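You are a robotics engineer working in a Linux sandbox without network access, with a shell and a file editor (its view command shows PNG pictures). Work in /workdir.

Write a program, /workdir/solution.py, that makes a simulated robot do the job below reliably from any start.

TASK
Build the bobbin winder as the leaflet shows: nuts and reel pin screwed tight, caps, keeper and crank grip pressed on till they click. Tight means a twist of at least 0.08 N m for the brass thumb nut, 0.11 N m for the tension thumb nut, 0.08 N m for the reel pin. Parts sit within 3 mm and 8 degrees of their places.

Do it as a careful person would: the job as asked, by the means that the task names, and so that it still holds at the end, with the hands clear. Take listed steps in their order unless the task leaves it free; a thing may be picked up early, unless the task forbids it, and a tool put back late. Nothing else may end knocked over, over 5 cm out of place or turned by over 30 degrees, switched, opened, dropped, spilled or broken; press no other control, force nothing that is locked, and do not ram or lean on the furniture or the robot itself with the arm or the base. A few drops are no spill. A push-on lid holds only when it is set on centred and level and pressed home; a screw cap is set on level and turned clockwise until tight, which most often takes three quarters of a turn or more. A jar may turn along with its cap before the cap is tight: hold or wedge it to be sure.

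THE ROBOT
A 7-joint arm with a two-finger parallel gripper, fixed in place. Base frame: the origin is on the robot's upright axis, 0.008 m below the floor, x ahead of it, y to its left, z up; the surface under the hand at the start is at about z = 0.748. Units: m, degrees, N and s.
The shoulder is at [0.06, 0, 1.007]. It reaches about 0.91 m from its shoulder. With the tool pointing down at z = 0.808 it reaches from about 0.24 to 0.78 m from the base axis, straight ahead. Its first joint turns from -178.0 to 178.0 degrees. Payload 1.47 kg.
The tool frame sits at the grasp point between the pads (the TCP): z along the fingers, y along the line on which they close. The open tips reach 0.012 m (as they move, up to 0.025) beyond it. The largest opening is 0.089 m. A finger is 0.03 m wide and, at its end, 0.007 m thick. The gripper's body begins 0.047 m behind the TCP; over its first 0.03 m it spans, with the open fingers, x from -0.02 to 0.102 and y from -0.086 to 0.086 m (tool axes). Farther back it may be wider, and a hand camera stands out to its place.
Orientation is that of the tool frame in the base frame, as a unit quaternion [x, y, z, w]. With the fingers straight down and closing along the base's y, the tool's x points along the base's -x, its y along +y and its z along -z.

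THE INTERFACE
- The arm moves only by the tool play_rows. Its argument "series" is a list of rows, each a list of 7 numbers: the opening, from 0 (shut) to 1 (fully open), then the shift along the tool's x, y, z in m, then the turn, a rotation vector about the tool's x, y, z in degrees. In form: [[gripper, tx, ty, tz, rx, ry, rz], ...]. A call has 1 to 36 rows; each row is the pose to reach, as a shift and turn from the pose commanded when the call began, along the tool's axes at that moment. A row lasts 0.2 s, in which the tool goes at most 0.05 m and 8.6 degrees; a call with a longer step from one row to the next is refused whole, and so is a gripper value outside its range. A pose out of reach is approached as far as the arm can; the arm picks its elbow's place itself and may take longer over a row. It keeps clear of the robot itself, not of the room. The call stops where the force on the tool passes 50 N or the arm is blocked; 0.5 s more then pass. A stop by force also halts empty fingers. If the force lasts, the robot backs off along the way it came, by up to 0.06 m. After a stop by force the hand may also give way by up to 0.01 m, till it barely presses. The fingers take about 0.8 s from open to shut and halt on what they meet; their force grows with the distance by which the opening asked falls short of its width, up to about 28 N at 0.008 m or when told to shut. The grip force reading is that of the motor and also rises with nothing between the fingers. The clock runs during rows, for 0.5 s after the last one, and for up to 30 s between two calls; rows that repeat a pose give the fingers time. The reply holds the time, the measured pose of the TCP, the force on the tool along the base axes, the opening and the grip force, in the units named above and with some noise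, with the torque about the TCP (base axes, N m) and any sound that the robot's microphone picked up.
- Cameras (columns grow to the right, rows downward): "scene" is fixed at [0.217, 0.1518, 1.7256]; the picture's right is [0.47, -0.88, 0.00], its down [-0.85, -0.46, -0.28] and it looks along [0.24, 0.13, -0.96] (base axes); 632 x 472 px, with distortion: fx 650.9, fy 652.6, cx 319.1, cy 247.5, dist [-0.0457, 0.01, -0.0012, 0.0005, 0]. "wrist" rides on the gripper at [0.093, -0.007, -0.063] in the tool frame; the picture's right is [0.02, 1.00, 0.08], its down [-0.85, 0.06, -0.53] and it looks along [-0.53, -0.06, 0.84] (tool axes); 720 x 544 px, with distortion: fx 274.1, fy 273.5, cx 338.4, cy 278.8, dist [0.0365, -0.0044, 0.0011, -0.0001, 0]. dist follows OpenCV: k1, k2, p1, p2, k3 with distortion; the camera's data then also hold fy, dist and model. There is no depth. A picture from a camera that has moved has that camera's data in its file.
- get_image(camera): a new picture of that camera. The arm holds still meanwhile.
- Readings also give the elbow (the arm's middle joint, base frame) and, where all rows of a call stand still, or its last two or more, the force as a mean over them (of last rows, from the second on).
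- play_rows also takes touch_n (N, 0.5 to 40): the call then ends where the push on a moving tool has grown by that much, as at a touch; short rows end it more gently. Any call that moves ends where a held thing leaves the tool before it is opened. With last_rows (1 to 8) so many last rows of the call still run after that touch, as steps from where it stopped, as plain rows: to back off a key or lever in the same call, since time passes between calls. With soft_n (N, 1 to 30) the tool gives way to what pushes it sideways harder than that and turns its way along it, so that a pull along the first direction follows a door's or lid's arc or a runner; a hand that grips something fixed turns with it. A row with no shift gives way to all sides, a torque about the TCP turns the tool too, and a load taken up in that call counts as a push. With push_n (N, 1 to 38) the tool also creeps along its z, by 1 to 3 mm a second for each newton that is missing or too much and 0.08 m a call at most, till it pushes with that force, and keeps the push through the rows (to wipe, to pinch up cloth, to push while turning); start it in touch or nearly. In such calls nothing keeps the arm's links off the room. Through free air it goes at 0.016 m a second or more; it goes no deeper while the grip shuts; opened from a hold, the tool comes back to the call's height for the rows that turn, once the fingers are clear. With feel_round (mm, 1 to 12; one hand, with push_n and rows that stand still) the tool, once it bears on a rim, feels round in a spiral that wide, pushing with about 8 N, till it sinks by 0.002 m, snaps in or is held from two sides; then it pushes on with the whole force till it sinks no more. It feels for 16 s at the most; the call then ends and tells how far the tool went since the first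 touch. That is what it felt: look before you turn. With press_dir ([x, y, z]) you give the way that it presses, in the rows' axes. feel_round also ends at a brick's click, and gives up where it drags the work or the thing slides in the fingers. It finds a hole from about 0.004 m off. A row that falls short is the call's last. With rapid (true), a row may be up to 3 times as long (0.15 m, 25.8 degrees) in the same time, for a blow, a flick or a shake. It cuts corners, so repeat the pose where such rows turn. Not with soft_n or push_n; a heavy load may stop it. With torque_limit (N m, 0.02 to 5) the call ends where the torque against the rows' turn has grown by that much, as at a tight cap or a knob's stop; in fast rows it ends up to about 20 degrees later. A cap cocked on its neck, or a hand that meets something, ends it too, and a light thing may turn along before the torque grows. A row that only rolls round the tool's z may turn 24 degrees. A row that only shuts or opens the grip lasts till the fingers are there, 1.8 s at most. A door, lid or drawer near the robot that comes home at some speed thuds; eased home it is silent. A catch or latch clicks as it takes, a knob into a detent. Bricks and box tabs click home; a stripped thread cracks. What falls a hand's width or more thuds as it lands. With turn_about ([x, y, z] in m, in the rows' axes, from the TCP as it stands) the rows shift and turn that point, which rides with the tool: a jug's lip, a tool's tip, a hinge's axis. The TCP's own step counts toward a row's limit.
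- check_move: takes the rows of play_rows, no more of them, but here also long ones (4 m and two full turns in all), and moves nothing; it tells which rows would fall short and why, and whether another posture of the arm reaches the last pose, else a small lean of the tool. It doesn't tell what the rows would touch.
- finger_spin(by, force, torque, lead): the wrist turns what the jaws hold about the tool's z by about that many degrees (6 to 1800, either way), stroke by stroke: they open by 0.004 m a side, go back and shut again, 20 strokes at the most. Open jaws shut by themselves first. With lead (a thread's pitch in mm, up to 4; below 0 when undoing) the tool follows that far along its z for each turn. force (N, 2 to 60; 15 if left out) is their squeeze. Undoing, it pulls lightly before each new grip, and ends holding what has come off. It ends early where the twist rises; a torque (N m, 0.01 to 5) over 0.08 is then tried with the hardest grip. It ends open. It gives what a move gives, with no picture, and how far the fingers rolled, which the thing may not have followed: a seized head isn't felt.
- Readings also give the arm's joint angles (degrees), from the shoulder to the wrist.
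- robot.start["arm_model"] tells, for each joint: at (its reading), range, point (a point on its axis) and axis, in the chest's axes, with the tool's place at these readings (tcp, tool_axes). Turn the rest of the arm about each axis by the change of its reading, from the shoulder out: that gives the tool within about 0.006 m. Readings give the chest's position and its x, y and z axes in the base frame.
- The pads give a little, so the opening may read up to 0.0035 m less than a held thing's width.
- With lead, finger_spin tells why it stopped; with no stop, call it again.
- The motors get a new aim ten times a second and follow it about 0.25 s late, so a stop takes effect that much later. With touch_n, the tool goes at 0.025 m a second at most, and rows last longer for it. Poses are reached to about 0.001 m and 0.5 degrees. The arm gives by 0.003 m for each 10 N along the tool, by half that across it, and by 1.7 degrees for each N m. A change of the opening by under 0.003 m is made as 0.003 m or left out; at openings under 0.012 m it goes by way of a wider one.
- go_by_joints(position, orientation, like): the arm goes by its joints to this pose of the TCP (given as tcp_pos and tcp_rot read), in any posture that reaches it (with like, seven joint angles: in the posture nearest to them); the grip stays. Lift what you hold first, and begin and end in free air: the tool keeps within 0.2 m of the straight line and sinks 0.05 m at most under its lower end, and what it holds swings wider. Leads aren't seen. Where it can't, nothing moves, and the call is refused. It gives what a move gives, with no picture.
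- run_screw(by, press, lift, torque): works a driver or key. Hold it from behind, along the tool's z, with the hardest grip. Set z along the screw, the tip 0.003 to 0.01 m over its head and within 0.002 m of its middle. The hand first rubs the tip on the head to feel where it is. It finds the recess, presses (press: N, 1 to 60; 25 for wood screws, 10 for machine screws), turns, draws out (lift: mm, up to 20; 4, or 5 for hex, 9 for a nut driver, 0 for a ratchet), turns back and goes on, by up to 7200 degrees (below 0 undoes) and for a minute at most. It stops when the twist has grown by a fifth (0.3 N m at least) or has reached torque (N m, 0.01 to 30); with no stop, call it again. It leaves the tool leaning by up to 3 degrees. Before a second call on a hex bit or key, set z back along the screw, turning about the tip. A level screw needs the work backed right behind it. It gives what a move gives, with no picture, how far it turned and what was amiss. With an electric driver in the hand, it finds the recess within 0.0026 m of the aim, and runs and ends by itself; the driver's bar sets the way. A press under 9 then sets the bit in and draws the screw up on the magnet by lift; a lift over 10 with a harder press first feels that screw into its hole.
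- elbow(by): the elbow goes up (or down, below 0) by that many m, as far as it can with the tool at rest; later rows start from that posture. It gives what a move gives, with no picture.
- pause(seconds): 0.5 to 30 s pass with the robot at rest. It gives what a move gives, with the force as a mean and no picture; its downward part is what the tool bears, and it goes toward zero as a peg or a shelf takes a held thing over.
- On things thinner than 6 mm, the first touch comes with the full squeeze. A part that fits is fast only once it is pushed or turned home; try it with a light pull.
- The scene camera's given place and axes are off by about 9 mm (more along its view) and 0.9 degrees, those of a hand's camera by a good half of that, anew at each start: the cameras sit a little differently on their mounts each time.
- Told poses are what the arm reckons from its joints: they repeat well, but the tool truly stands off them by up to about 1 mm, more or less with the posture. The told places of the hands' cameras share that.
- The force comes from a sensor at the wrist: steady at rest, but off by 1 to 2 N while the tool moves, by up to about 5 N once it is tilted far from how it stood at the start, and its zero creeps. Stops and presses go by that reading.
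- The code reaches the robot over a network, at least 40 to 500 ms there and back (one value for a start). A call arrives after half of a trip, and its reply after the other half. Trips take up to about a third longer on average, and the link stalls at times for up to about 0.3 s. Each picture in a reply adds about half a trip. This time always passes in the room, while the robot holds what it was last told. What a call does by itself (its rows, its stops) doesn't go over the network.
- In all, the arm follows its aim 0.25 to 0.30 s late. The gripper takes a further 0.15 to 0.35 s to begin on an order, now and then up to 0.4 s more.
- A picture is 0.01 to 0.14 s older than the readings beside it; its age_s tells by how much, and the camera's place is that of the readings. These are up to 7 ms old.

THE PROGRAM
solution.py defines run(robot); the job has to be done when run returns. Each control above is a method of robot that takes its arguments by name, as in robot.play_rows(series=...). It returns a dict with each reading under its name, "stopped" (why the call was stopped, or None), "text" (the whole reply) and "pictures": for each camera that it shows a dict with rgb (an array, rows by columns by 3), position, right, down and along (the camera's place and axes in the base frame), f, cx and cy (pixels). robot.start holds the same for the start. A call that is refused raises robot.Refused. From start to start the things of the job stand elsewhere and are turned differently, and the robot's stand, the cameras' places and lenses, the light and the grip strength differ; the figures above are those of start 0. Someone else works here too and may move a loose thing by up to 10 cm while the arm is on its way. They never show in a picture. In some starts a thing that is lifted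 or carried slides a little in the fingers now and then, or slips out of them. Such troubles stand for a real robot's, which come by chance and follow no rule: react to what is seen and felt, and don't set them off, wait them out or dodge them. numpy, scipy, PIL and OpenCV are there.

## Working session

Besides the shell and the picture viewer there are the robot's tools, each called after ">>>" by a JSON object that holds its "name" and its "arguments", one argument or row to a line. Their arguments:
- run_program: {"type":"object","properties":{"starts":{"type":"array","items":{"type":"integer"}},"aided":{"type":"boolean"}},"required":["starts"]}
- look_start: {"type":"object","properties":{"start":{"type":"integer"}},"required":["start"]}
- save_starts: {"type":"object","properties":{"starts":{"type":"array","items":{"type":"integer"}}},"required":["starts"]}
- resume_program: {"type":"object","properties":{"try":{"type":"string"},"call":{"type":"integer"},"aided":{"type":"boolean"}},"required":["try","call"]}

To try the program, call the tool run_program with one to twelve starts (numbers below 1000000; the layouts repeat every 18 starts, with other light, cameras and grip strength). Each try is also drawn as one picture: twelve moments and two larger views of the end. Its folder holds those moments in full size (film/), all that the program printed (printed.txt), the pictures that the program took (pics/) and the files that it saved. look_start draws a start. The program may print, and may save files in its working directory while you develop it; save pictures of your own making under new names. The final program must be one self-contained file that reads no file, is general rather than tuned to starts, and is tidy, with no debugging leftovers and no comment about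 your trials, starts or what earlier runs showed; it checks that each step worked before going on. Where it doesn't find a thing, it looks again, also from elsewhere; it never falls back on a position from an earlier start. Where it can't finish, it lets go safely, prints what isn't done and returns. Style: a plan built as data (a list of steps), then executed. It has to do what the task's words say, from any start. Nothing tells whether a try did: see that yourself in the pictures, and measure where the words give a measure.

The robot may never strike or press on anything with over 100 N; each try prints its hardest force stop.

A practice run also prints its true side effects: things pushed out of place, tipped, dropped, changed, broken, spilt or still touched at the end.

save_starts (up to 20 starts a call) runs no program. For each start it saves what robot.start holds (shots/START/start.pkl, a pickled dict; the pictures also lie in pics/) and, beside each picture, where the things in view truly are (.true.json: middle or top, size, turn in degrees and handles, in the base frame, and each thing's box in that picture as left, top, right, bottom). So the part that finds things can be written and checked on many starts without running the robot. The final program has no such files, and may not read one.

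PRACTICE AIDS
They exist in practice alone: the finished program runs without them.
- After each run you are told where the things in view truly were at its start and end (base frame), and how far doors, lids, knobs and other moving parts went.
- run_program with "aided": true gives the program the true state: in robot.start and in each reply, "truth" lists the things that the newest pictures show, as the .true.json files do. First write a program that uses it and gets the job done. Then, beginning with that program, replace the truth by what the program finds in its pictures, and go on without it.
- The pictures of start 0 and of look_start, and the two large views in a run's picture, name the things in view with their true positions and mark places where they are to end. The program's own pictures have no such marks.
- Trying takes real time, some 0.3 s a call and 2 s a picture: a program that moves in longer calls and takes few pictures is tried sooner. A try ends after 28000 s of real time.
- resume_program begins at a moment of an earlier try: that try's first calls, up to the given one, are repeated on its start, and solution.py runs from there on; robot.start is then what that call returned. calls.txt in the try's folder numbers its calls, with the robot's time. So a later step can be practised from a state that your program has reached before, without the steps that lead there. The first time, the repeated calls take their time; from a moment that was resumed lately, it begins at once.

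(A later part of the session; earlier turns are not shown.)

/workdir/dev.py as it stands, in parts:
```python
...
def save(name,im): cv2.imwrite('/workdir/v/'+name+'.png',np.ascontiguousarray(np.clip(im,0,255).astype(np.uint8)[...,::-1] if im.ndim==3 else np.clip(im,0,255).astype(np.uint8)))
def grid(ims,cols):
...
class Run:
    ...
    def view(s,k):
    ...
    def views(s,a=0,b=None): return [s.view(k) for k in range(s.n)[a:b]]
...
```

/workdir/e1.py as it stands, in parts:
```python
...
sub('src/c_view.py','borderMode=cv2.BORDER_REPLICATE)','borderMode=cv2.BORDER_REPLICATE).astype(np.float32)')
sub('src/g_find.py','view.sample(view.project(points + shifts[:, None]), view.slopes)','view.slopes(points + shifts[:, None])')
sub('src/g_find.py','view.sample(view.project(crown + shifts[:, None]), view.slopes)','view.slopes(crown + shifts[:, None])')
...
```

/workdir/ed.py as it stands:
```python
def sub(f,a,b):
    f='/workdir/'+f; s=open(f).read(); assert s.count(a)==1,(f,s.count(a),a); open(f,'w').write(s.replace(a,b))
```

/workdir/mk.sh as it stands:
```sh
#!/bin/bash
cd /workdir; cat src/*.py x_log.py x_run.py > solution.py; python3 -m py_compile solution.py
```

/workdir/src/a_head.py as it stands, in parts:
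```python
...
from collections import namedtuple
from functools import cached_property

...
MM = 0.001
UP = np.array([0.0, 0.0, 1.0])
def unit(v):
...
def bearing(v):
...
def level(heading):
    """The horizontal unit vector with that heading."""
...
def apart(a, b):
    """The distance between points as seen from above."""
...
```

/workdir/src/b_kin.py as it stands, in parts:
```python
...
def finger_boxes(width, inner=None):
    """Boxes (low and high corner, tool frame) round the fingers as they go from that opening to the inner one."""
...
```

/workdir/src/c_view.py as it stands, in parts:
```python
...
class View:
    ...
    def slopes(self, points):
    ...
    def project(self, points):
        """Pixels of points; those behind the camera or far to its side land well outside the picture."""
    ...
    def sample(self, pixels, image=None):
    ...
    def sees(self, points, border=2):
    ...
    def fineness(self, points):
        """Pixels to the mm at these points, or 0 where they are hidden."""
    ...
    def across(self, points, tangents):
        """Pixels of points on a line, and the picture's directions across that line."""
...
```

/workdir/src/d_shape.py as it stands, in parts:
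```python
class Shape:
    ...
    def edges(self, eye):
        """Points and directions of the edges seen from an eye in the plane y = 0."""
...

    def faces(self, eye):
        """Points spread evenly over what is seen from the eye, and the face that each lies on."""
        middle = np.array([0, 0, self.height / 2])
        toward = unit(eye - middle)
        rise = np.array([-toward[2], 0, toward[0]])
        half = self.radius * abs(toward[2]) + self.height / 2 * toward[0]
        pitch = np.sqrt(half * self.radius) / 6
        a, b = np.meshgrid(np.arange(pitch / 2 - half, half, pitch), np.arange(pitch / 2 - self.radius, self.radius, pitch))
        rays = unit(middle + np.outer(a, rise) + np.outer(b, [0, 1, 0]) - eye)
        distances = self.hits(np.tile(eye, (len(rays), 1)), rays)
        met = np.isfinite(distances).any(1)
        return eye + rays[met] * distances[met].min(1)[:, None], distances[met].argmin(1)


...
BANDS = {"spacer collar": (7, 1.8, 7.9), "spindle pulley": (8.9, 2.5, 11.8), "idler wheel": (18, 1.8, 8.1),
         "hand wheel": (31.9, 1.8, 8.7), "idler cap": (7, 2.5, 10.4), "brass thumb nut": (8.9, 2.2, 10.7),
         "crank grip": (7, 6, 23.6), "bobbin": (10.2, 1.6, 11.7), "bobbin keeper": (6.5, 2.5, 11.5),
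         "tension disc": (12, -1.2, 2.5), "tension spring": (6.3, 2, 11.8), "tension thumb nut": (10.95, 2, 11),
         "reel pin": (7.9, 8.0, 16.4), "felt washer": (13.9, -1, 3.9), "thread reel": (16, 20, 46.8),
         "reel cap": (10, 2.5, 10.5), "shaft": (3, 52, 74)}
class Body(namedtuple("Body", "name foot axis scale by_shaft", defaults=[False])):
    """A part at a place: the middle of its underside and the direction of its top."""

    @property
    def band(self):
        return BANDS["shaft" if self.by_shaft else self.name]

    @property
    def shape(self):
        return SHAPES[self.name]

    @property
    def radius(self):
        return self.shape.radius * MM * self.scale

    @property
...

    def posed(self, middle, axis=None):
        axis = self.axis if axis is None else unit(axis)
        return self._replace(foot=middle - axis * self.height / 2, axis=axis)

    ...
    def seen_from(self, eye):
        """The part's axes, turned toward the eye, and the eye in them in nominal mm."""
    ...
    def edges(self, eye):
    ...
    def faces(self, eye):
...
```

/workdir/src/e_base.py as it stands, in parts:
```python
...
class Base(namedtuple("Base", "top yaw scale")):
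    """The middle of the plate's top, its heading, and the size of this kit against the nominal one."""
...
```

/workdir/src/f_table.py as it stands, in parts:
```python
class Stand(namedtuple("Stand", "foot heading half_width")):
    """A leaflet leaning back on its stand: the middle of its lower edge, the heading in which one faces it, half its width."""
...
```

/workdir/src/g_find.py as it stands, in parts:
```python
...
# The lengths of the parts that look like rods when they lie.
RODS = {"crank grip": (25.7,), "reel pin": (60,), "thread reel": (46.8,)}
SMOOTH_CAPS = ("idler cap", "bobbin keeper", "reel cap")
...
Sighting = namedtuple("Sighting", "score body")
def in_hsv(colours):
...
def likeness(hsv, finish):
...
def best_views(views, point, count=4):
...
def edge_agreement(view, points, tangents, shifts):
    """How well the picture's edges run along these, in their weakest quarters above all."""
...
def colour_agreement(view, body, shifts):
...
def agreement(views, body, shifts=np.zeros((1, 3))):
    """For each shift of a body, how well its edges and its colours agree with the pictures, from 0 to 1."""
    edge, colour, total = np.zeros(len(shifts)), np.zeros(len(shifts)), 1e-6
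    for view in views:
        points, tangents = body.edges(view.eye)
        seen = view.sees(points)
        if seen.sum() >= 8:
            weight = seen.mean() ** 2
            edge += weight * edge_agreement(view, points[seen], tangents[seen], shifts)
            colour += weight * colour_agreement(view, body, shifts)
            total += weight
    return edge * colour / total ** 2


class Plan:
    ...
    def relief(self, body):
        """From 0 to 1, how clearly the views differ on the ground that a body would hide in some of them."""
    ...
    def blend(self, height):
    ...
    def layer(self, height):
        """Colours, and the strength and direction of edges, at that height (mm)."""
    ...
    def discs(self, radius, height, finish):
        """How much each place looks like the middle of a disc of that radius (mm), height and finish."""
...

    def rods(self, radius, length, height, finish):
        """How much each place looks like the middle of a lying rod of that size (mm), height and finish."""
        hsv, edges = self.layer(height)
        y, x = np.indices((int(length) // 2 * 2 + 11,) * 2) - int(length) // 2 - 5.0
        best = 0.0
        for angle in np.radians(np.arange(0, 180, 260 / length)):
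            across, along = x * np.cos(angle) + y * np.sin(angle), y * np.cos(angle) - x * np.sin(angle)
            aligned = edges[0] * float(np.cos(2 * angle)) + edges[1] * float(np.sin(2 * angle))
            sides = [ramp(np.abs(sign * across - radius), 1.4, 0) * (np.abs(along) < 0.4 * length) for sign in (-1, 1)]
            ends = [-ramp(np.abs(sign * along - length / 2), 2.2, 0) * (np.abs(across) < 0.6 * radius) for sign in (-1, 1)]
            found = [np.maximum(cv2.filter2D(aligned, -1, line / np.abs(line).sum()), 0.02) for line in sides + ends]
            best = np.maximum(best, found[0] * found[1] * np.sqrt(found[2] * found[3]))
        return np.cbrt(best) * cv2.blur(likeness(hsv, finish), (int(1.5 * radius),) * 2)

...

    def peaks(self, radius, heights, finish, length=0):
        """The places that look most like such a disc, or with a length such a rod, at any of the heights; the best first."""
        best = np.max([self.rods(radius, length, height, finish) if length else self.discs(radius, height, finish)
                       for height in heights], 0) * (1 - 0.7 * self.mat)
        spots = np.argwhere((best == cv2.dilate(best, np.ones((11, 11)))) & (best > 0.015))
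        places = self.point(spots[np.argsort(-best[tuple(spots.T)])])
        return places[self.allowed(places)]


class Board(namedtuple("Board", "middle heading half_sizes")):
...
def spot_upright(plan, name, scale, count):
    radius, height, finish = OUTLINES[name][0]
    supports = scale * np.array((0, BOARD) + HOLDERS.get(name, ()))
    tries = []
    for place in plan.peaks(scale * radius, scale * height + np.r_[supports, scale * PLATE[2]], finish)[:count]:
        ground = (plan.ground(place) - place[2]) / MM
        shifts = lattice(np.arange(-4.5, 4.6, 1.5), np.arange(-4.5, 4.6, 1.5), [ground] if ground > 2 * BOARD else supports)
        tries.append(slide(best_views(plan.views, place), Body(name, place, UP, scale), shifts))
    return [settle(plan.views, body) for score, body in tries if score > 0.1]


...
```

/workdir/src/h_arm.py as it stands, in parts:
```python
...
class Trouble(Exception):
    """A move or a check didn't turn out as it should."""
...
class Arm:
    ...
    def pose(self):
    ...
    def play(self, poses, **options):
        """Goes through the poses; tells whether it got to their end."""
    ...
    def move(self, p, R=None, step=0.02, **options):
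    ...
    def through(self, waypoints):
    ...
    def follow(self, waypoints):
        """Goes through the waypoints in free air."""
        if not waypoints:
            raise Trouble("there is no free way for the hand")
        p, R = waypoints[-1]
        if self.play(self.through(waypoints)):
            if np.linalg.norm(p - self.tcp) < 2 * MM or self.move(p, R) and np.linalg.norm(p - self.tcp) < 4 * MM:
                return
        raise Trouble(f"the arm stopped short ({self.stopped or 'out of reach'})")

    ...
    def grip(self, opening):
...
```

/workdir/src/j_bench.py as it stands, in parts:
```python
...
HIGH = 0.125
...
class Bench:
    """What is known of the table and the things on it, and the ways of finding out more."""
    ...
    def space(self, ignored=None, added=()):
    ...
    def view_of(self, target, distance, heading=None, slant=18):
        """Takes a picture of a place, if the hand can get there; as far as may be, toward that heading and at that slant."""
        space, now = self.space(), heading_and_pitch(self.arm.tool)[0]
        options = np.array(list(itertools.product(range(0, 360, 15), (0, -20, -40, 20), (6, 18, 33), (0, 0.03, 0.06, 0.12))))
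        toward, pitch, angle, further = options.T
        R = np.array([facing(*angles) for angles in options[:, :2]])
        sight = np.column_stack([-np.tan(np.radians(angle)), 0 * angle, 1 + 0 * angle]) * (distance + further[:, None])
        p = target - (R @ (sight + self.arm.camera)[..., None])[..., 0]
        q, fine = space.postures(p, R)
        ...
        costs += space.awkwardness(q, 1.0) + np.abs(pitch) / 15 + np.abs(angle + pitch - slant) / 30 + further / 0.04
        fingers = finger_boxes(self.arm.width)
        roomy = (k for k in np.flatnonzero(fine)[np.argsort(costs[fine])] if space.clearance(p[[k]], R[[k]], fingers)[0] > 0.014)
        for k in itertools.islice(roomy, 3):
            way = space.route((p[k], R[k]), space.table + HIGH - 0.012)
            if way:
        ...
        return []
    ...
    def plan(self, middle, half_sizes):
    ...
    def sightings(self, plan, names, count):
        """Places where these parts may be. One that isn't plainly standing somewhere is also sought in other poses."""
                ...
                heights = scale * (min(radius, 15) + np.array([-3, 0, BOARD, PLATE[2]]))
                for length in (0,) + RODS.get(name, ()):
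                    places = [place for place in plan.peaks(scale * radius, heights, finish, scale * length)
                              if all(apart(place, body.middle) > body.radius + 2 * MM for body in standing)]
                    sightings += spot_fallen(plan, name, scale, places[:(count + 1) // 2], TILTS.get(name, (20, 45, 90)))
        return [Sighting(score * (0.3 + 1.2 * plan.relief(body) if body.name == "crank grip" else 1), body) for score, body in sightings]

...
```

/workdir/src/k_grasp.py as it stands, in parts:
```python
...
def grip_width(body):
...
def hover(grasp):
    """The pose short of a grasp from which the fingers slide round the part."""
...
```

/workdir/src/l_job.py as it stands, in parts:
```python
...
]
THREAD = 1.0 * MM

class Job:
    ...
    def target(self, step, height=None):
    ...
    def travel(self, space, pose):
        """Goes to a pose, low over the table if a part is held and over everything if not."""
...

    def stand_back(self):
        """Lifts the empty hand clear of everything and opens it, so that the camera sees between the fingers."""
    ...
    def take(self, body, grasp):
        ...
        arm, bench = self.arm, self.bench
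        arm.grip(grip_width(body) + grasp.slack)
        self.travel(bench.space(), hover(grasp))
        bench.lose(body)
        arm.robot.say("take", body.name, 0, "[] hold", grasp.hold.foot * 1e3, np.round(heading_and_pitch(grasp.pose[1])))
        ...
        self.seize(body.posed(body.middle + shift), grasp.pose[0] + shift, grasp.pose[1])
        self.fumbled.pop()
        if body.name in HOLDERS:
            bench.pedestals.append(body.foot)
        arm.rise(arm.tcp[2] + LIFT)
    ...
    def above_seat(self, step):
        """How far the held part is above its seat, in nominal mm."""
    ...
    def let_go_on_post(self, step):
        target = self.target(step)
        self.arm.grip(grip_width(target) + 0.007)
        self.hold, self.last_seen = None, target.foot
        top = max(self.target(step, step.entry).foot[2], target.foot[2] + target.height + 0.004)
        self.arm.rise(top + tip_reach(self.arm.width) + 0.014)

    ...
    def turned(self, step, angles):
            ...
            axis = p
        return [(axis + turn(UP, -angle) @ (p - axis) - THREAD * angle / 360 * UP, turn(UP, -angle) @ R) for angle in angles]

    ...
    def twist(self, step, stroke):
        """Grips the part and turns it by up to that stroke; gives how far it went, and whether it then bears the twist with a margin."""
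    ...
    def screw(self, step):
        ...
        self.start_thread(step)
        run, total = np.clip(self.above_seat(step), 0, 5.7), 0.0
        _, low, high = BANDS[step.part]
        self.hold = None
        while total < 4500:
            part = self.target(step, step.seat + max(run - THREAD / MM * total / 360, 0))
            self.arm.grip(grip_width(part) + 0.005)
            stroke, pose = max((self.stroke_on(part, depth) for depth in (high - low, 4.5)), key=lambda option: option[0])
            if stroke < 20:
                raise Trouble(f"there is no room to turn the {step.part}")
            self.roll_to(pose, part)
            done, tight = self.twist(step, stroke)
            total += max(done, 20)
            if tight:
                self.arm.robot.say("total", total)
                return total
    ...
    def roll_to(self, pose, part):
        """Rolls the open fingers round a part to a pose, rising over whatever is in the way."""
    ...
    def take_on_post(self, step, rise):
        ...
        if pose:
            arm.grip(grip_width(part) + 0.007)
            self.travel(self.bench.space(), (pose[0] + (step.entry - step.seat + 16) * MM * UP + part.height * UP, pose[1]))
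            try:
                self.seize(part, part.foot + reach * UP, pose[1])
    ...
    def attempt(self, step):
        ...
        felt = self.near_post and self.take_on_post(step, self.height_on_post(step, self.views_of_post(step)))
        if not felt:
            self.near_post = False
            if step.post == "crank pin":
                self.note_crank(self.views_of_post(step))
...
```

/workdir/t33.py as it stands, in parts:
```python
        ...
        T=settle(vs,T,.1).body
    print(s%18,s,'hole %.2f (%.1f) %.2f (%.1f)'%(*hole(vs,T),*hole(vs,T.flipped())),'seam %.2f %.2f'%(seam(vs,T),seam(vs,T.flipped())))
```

```bash
cd /workdir && python3 tl.py 023_start87 62 76; grep -E '^7[12] ' runs/023_start87/log.txt | cut -c1-520
```

```text
62 x3 d 0.2 -0.3 10.3 rz-0 @ 379.9 94.0 764.9 h-260 p0 F 0 -0 -0 Tz 0.01 w24.0  
63 x2 d 0.0 0.0 0.0 rz0 @ 379.8 94.1 764.9 h-260 p0 F 0 0 -0 Tz 0.01 w13.6  
64 x3 d -0.1 -0.0 -25.0 rz0 @ 379.6 94.3 790.3 h-260 p0 F 0 0 -0 Tz 0.0 w13.6  
65 x12 d 152.0 22.6 -33.7 rz-61 @ 384.2 -60.2 823.6 h-199 p-0 F 0 -0 -0 Tz 0.0 w13.6  
# inhand [0 0]
67 x2 d -1.0 0.0 7.9 rz-0 @ 383.7 -59.0 816.2 h-199 p0 F -0 -0 -0 Tz 0.0 w13.6  
68 x16 d 0.0 1.0 45.6 rz-0 @ 383.5 -59.3 808.4 h-199 p0 F 0 -0 -0 Tz -0.01 w13.6 the force on the tool change 
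# caught 35.55643735856009
69 x3 d 0.0 0.0 0.0 rz0 @ 383.1 -59.6 772.4 h-199 p-0 F 0 0 0 Tz 0.01 w13.6 it sank and bears again, or  
70 x1 d 0.0 -0.0 -0.3 rz0 @ 383.2 -59.6 772.4 h-199 p-0 F 0 -0 0 Tz 0.0 w13.6  
71 x1 d -0.0 0.0 1.8 rz0 @ 383.4 -59.6 772.5 h-199 p0 F -0 0 3 Tz 0.01 w13.6  
# left -1.0500313256038427
72 x2 d 0.0 0.0 0.0 rz0 @ 382.9 -59.7 772.0 h-199 p0 F -0 -0 1 Tz 0.01 w15.7 the force on the tool passed 
73 x5 d -0.1 0.0 -50.0 rz0 @ 382.7 -59.7 821.9 h-199 p0 F -0 0 0 Tz 0.0 w20.8  
# onpost 0.80 -1.0
# STEP spacer collar
75 x2 d 0.0 0.0 0.0 rz0 @ 382.7 -59.7 821.6 h-199 p0 F -0 0 -0 Tz 0.0 w23.7  
76 x13 d -65.6 -168.6 34.8 rz-29 @ 375.8 120.7 786.8 h-170 p0 F 0 -0 -0 Tz 0.0 w23.7  
# take spacer collar 0 [] hold [ 0.    0.   26.82] [-170.    0.]
71 t177 r236 play_rows {'series': (1, [0.0, -0.0, 0.0, 0.0018, -0.49, -0.2386, 0.0004]), 'touch_n': 5} [0.3834, -0.0596, 0.7725] h-199 p0 F [-0.4, 0.2, 2.7] T [-0.01, 0.02, 0.01] w 0.0136 28.0 joints allow a turn about the tool's z of: [160.0, -180.0]
72 t178 r237 play_rows {'series': (2, [0.2334, 0.0, 0.0, 0.0, 0.0, 0.0, 0.0])} [0.3829, -0.0597, 0.772] h-199 p0 F [-0.2, -0.1, 1.0] T [0.04, 0.03, 0.01] w 0.0157 0.1 mean force: [-2.11, 0.3, 6.21] joints allow a turn about the tool's z of: [160.0, -180.0] stops so far: 1, the hardest at 62 N stopped in row 1: the force on the tool passed its limit at 62 N (the readings are from after the stop); the commanded pose is now the measured one
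```

```bash
cd /workdir && python3 - <<'E'
from ed import sub
sub('src/d_shape.py','"reel pin": (7.9, 8.0, 16.4)','"reel pin": (7.9, 10.2, 16.4)')
J='src/l_job.py'
sub(J,'THREAD = 1.0 * MM','# How far a thread leads in one turn, in mm.\nLEAD = 0.9')
sub(J,'THREAD * angle / 360 * UP','LEAD * MM * angle / 360 * UP')
sub(J,'''        run, total = np.clip(self.above_seat(step), 0, 5.7), 0.0
        _, low, high = BANDS[step.part]
        self.hold = None
        while total < 4500:
            part = self.target(step, step.seat + max(run - THREAD / MM * total / 360, 0))
            self.arm.grip(grip_width(part) + 0.005)
''','''        rise, total, unloaded = np.clip(self.above_seat(step), 0, 5.7), 0.0, []
        _, low, high = BANDS[step.part]
        self.hold = None
        while total < 4500:
            part = self.target(step, step.seat + rise)
            self.arm.grip(grip_width(part) + 0.005)
            unloaded.append(self.arm.force[2])
''')
sub(J,'''            self.roll_to(pose, part)
            done, tight = self.twist(step, stroke)
            total += max(done, 20)
''','''            self.roll_to(pose, part)
            too_low = self.arm.force[2] > min(unloaded) + 3
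            done, tight = self.twist(step, stroke)
            rise, total = max(rise - LEAD * done / 360, 0) + 1.5 * too_low, total + max(done, 20)
''')
sub(J,'''    def stand_back(self):''','''    def reach(self, pose, opening):
        """Sets the empty fingers to an opening, high above everything, and goes to a pose."""
        self.arm.rise(self.bench.base.table + HIGH)
        self.arm.grip(opening)
        self.travel(self.bench.space(), pose)

    def stand_back(self):''')
sub(J,'''        arm.grip(grip_width(body) + grasp.slack)
        self.travel(bench.space(), hover(grasp))
''','''        self.reach(hover(grasp), grip_width(body) + grasp.slack)
''')
sub(J,'''            arm.grip(grip_width(part) + 0.007)
            self.travel(self.bench.space(), (pose[0] + (step.entry - step.seat + 16) * MM * UP + part.height * UP, pose[1]))
''','''            self.reach((pose[0] + ((step.entry - step.seat + 16) * MM + part.height) * UP, pose[1]), grip_width(part) + 0.007)
''')
sub(J,'''        target = self.target(step)
        self.arm.grip(grip_width(target) + 0.007)
''','''        target = self.target(step)
        if self.hold:
            self.arm.move(self.arm.tcp + 0.002 * UP)
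        self.arm.grip(grip_width(target) + 0.007)
''')
sub(J,'''        if not felt:
            self.near_post = False
            if step.post''','''        if not felt:
            if step.post''')
sub(J,'''        self.fumbled.pop()
''','''        self.fumbled.pop()
        self.near_post = False
''')
sub('src/h_arm.py','''        if self.play(self.through(waypoints)):
            if np.linalg.norm(p - self.tcp) < 2 * MM or self.move(p, R) and np.linalg.norm(p - self.tcp) < 4 * MM:
                return
        raise Trouble(f"the arm stopped short ({self.stopped or 'out of reach'})")''','''        if self.play(self.through(waypoints)) and np.linalg.norm(self.force) < 15:
            if np.linalg.norm(p - self.tcp) < 2 * MM or self.move(p, R) and np.linalg.norm(p - self.tcp) < 4 * MM:
                return
        raise Trouble(f"the arm stopped short ({self.stopped or 'held up or out of reach'})")''')
sub('src/j_bench.py','''        fingers = finger_boxes(self.arm.width)
        roomy''','''        fingers = finger_boxes(self.arm.width)
        fingers[:3, 0, 1] *= -1  # Nothing may stand between the fingers either.
        roomy''')
E
cat > t45.py <<'E'
from dev import *
r=Run(23,905); w=r.d['states'][13]; c=np.array([.552,.047,r.base.table+.0059])
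b=Bench(None); b.base,b.stands=Base(*w['base']),[Stand(*x) for x in w['stands']]; b.boards=[Board(*x) for x in w['boards']]; b.built=w['built']; b.loose=[Body(*t) for t in w['loose'] if t[0]!='tension spring']
b.views=r.views(95,99); plan=b.plan(c,(.15,.15))
hsv,e=plan.layer(6); L=likeness(hsv,'steel'); G=likeness(hsv,'grey')
bl=lambda m,R:np.maximum(cv2.GaussianBlur(m,(0,0),.5*R)-1.2*cv2.GaussianBlur(m,(0,0),1.2*R),0)
g=lambda m:np.dstack([m]*3)*255
save('a',grid([plan.blend(6)*1.3,g(L),g(bl(L,6)*4),g(plan.discs(5.6,6,'steel')*8),g(G),g(bl(G,6)*4)],3))
print(bl(L,6)[140:160,140:160].max(),plan.discs(5.6,6,'steel')[140:160,140:160].max())
E
python3 t45.py
```

```text
0.47270596 0.2620616
```

View /workdir/v/a.png

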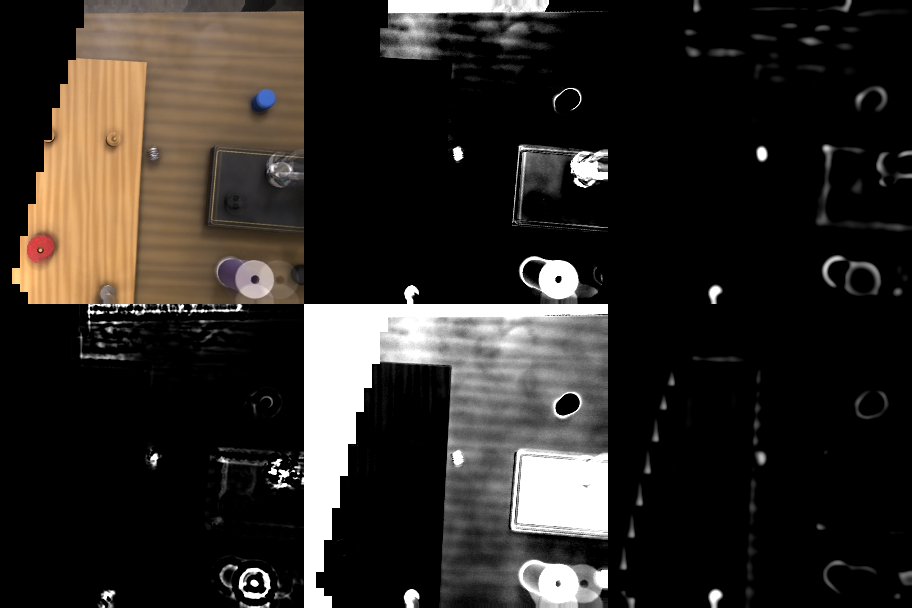

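```bash
cd /workdir && cat > t44.py <<'E'
from dev import *
r=Run(23,905); c=np.array([.552,.047,r.base.table+.0059]); vs=r.views(95,103); Z=np.zeros((1,3))
for y in (50,58,140):
  B=Body('tension spring',c,UP,r.base.scale).posed(c,level(y))
  for v in best_views(vs,c,3):
    p,t=B.edges(v.eye); q=B.faces(v.eye)[0]; u=unit(np.cross(B.axis,q-B.middle)); hsv=in_hsv(v.sample(v.project(q))/v.white)
    print(y,'fine %.1f'%v.fineness(c[None])[0],edge_agreement(v,p,t,Z),edge_agreement(v,q,u,Z),colour_agreement(v,B,Z),likeness(hsv,'grey').mean(),np.percentile(hsv[:,1:],[20,50,80],axis=0).T.ravel())
E
python3 t44.py
```

```text
50 fine 1.6 [0.18] [0.4] [0.62] 0.8642967 [0.03 0.08 0.29 0.42 0.55 0.82]
50 fine 1.4 [0.17] [0.12] [0.66] 0.84410095 [0.03 0.09 0.29 0.41 0.56 0.81]
50 fine 1.3 [0.3] [0.42] [0.68] 0.8486725 [0.04 0.13 0.28 0.36 0.54 0.7 ]
58 fine 1.6 [0.19] [0.42] [0.64] 0.8543637 [0.03 0.09 0.3  0.41 0.53 0.76]
58 fine 1.4 [0.14] [0.12] [0.64] 0.8321263 [0.03 0.09 0.3  0.41 0.57 0.78]
58 fine 1.3 [0.18] [0.37] [0.68] 0.8517005 [0.04 0.14 0.28 0.36 0.5  0.72]
140 fine 1.6 [0.13] [0.03] [0.66] 0.8738814 [0.03 0.07 0.29 0.43 0.55 0.82]
140 fine 1.4 [0.19] [0.04] [0.68] 0.7512313 [0.04 0.19 0.34 0.36 0.56 0.73]
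140 fine 1.3 [0.07] [0.03] [0.66] 0.8119187 [0.04 0.16 0.29 0.38 0.54 0.69]
```

```bash
cd /workdir && python3 - <<'E'
from ed import sub
sub('src/g_find.py','''        points, tangents = body.edges(view.eye)
        seen = view.sees(points)
        if seen.sum() >= 8:''','''        points, tangents = body.coils(view.eye) if body.name == "tension spring" and body.tilt > 60 else body.edges(view.eye)
        seen = view.sees(points)
        if seen.sum() >= 8:''')
sub('src/d_shape.py','''    def faces(self, eye):
        axes, local_eye''','''    def coils(self, eye):
        """Points and directions of the stripes that a spring shows from its side."""
        axes = self.seen_from(eye)[0]
        spokes = np.array([level(angle) for angle in range(-45, 46, 15)] * 10) @ axes.T
        heights = np.repeat(np.linspace(0, self.height, 10), 7)
        return self.foot + self.radius * spokes + np.outer(heights, self.axis), np.cross(self.axis, spokes)

    def faces(self, eye):
        axes, local_eye''')
E
cat > t45.py <<'E'
from dev import *
r=Run(23,905); w=r.d['states'][13]; c=np.array([.552,.047,r.base.table+.0059]); S=r.d['shots']
print([(k,S[k]['n']) for k in range(95,135,4)])
for a,z,area in((95,99,0),(99,103,0),(101,115,1),(115,130,1)):
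    b=Bench(None); b.base,b.stands=Base(*w['base']),[Stand(*x) for x in w['stands']]; b.boards=[Board(*x) for x in w['boards']]; b.built=w['built']; b.loose=[Body(*t) for t in w['loose'] if t[0]!='tension spring']
    b.views=r.views(a,z); plan=b.plan(b.on_table(-.11,0),(.27,.4)) if area else b.plan(c,(.15,.15))
    G=sorted(b.sightings(plan,['tension spring'],6),key=lambda s:-s.score)
    print([(round(float(s),2),np.round((B.middle-c)*1e3,1).tolist(),round(B.tilt),round(bearing(B.axis))%180) for s,B in G[:3]],max([s for s,B in G if apart(B.middle,c)>.01],default=0))
E
python3 t45.py
```

```text
[(95, 514), (99, 522), (103, 533), (107, 541), (111, 549), (115, 557), (119, 569), (123, 582), (127, 590), (131, 598)]
[(0.16, [-68.9, 104.7, 13.1], 93, 21), (0.16, [-72.6, 107.5, 13.5], 88, 41), (0.16, [-72.6, 107.5, 13.5], 92, 41)] 0.15805622491899965
[(0.12, [-50.4, 129.5, 16.1], 41, 160), (0.12, [-49.7, 130.0, 15.6], 40, 144), (0.11, [-74.5, 111.8, 15.1], 21, 58)] 0.12157151442012303
[(0.15, [-57.8, 91.5, 15.3], 45, 118), (0.14, [-56.9, 93.2, 15.9], 46, 99), (0.12, [-394.0, 164.4, 2.3], 45, 161)] 0.14896164858019967
[(0.13, [-21.8, 322.9, 2.2], 45, 44), (0.1, [-21.5, 322.2, 2.4], 45, 61), (0.1, [-22.1, 320.9, 0.1], 90, 79)] 0.1276519532720101
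```

```bash
cd /workdir && python3 - <<'E'
from ed import sub
G='src/g_find.py'
sub(G,'RODS = {"crank grip": (25.7,), "reel pin": (60,), "thread reel": (46.8,)}','RODS = {"crank grip": 25.7, "reel pin": 60, "thread reel": 46.8}')
sub(G,'''    def rods(self, radius, length, height, finish):''','''    def blots(self, radius, height, finish):
        """How much each place looks like the middle of a blot of about that radius (mm), at that height and of that finish."""
        match = likeness(self.layer(height)[0], finish)
        return cv2.GaussianBlur(match, (0, 0), 0.5 * radius) - 1.2 * cv2.GaussianBlur(match, (0, 0), 1.2 * radius)

    def rods(self, length, radius, height, finish):''')
sub(G,'''    def peaks(self, radius, heights, finish, length=0):
        """The places that look most like such a disc, or with a length such a rod, at any of the heights; the best first."""
        best = np.max([self.rods(radius, length, height, finish) if length else self.discs(radius, height, finish)
                       for height in heights], 0) * (1 - 0.7 * self.mat)''','''    def peaks(self, pattern, radius, heights, finish):
        """The places that look most like a pattern (discs, blots or rods) at any of the heights, the best first."""
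        best = np.max([pattern(radius, height, finish) for height in heights], 0) * (1 - 0.7 * self.mat)''')
sub(G,'plan.peaks(scale * radius, scale * height','plan.peaks(plan.discs, scale * radius, scale * height')
sub('src/j_bench.py','''                for length in (0,) + RODS.get(name, ()):
                    places = [place for place in plan.peaks(scale * radius, heights, finish, scale * length)''','''                for pattern in (plan.discs, partial(plan.rods, scale * RODS[name]) if name in RODS else plan.blots):
                    places = [place for place in plan.peaks(pattern, scale * radius, heights, finish)''')
sub('src/a_head.py','import cached_property','import cached_property, partial')
E
python3 t45.py
```

```text
[(95, 514), (99, 522), (103, 533), (107, 541), (111, 549), (115, 557), (119, 569), (123, 582), (127, 590), (131, 598)]
[(0.22, [-0.3, 0.5, -0.5], 88, 45), (0.22, [0.0, -0.0, -1.2], 90, 58), (0.22, [0.0, -0.0, -1.2], 90, 57)] 0.15805622491899965
[(0.19, [0.2, 0.4, -0.2], 89, 57), (0.19, [0.2, 0.4, -0.2], 91, 57), (0.15, [0.1, 1.3, 0.2], 88, 42)] 0.12157151442012303
[(0.19, [-0.2, 0.4, -0.3], 91, 75), (0.19, [-0.3, 0.3, -0.4], 90, 76), (0.17, [0.3, 0.1, -0.3], 88, 60)] 0.14896164858019967
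[(0.24, [-0.4, 0.5, 0.6], 89, 57), (0.24, [-0.4, 0.5, 0.6], 91, 57), (0.22, [0.8, -0.4, 0.0], 91, 44)] 0.1276519532720101
```

```bash
cd /workdir && cat > t44.py <<'E'
from dev import *
r=Run(23,905); c=np.array([.552,.0474,r.base.table+.0059]); vs=r.views(95,170); Z=np.zeros((1,3))
B=Body('tension spring',c,UP,r.base.scale).posed(c,level(57))
for v in best_views(vs,c,16)[::2]:
    p,t=B.coils(v.eye); px,n=v.across(p,t); x,y=n.T; xx,xy,yy=v.slopes(p).T; al=((x*x-y*y)*(xx-yy)+4*x*y*xy)/(xx+yy+.12)
    print('fine %.1f'%v.fineness(c[None])[0],edge_agreement(v,p,t,Z),'%.2f %.2f'%(al.mean(),np.median(xx+yy)),colour_agreement(v,B,Z),al.reshape(10,7).mean(0),al.reshape(10,7).mean(1))
E
python3 t44.py
```

```text
fine 2.0 [0.48] 0.49 2.30 [0.45] [0.41 0.62 0.68 0.76 0.48 0.25 0.28] [-0.15  0.78  0.63  0.85  0.52  0.83  0.39  0.36  0.51  0.23]
fine 1.6 [0.47] 0.48 1.83 [0.65] [0.14 0.4  0.71 0.92 0.62 0.23 0.35] [0.23 0.63 0.45 0.67 0.78 0.35 0.29 0.48 0.31 0.64]
fine 1.3 [0.37] 0.39 1.78 [0.72] [-0.13  0.18  0.79  0.86  0.53  0.27  0.26] [0.48 0.15 0.25 0.24 0.44 0.49 0.33 0.51 0.29 0.74]
fine 1.3 [0.45] 0.47 1.82 [0.71] [0.03 0.43 0.78 0.87 0.48 0.5  0.2 ] [0.54 0.17 0.35 0.23 0.62 0.53 0.48 0.5  0.49 0.79]
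fine 1.3 [0.57] 0.58 1.51 [0.67] [0.52 0.48 0.87 0.77 0.54 0.47 0.43] [0.32 0.22 0.71 0.66 0.77 0.67 0.84 0.39 0.68 0.54]
fine 1.3 [0.46] 0.50 1.99 [0.53] [0.31 0.03 0.47 0.84 0.68 0.74 0.43] [ 0.62  0.69  0.45  0.43  0.6   0.69  0.5   0.58 -0.12  0.56]
fine 1.3 [0.43] 0.46 1.78 [0.56] [ 0.22 -0.05  0.34  0.75  0.71  0.68  0.56] [ 0.42  0.63  0.34  0.48  0.62  0.77  0.3   0.57 -0.19  0.65]
fine 1.1 [0.07] 0.04 0.79 [0.71] [ 0.15 -0.49 -0.35  0.31  0.2   0.31  0.15] [ 0.66  0.45 -0.01 -0.37  0.07 -0.41 -0.39  0.14  0.12  0.13]
```

```bash
cd /workdir && python3 - <<'E'
from ed import sub
sub('src/d_shape.py','range(-45, 46, 15)] * 10','range(-21, 22, 7)] * 10')
sub('src/d_shape.py','np.linspace(0, self.height, 10), 7)','np.linspace(0.1, 0.9, 10) * self.height, 7)')
E
python3 t45.py; ./mk.sh
```

```text
[(95, 514), (99, 522), (103, 533), (107, 541), (111, 549), (115, 557), (119, 569), (123, 582), (127, 590), (131, 598)]
[(0.33, [1.1, 1.8, -0.8], 86, 61), (0.32, [-0.3, 0.5, -0.5], 88, 45), (0.31, [-0.2, 0.4, -0.4], 92, 46)] 0.27707814276507114
[(0.31, [0.6, 2.3, 2.0], 93, 63), (0.29, [0.2, 0.4, -0.2], 91, 57), (0.27, [0.7, 0.3, -0.4], 94, 40)] 0.1569480899557446
[(0.28, [1.4, 1.3, 0.5], 90, 63), (0.25, [1.3, -0.1, 0.0], 89, 79), (0.25, [1.3, -0.1, 0.0], 91, 79)] 0.20926050766430096
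[(0.34, [0.7, -0.7, 0.2], 90, 78), (0.32, [0.6, 0.9, 0.0], 93, 77), (0.31, [0.5, 0.0, 2.6], 88, 57)] 0.2018323783187386
```

```bash
cd /workdir && python3 - <<'E'
from ed import sub
sub('src/d_shape.py','range(-21, 22, 7)] * 10','range(-36, 37, 12)] * 10')
sub('src/d_shape.py','np.linspace(0.1, 0.9, 10) * self.height, 7)','np.linspace(0, self.height, 10), 7)')
sub('src/j_bench.py','''        return [Sighting(score * (0.3 + 1.2 * plan.relief(body) if body.name == "crank grip" else 1), body) for score, body in sightings]''','''        faint = [body.name == "crank grip" or body.shows_coils for _, body in sightings]
        return [Sighting(s.score * (0.3 + 1.2 * plan.relief(s.body)), s.body) if weigh else s for s, weigh in zip(sightings, faint)]''')
sub('src/g_find.py','body.coils(view.eye) if body.name == "tension spring" and body.tilt > 60 else','body.coils(view.eye) if body.shows_coils else')
sub('src/d_shape.py','''    def posed(self''','''    @property
    def shows_coils(self):
        return self.name == "tension spring" and 60 < self.tilt < 120

    def posed(self''')
E
python3 t45.py
```

```text
[(95, 514), (99, 522), (103, 533), (107, 541), (111, 549), (115, 557), (119, 569), (123, 582), (127, 590), (131, 598)]
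[(0.39, [0.0, -0.0, -1.2], 90, 58), (0.38, [0.0, -0.0, -1.2], 90, 57), (0.3, [-71.7, 104.6, 12.5], 89, 42)] 0.2982210686610057
[(0.4, [0.0, 0.3, -0.2], 90, 56), (0.38, [0.0, 0.3, -0.2], 90, 56), (0.31, [0.7, 0.3, -0.4], 94, 40)] 0.12157151442012303
[(0.33, [-0.3, 0.3, -0.4], 90, 76), (0.32, [-0.2, 0.4, -0.3], 91, 75), (0.3, [0.8, 0.1, -0.7], 87, 57)] 0.15023229671647112
[(0.39, [-0.4, 0.7, 0.2], 90, 46), (0.38, [0.8, -0.3, -0.8], 92, 57), (0.36, [-0.4, 0.5, 0.6], 89, 57)] 0.1276519532720101
```

```bash
cd /workdir && ./mk.sh && python3 fake.py 0 13 | cut -c1-200; python3 - <<'E'
import numpy as np
D={n:set(int(x) for x in np.random.default_rng(n).choice(19,5,replace=False))|({15} if n%2 else set()) for n in range(906,1100)}
cnt=np.zeros(19); cnt[:3]=.7; used=set()
for _ in range(7):
    n=max((n for n in D if n%18 not in used|{0,1,13}),key=lambda n:sum(3.**-cnt[k] for k in D[n])); used.add(n%18)
    for k in D[n]: cnt[k]+=1
    print(n,n%18,sorted(D[n]))
E
```

```text
0 11s 2177 nut t0 p20 grip t87 p20 >0
13 11s 2417 collar t0 p-20 collar t0 p-50 grip t87 p0 >90 grip t90 p20 >0
911 11 [4, 7, 10, 15, 17, 18]
975 3 [3, 5, 12, 13, 15, 16]
924 6 [8, 9, 10, 11, 14]
922 4 [0, 1, 6, 14, 17]
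1035 9 [2, 3, 5, 6, 13, 15]
1052 8 [4, 8, 9, 16, 18]
933 15 [0, 1, 7, 11, 12, 15]
```

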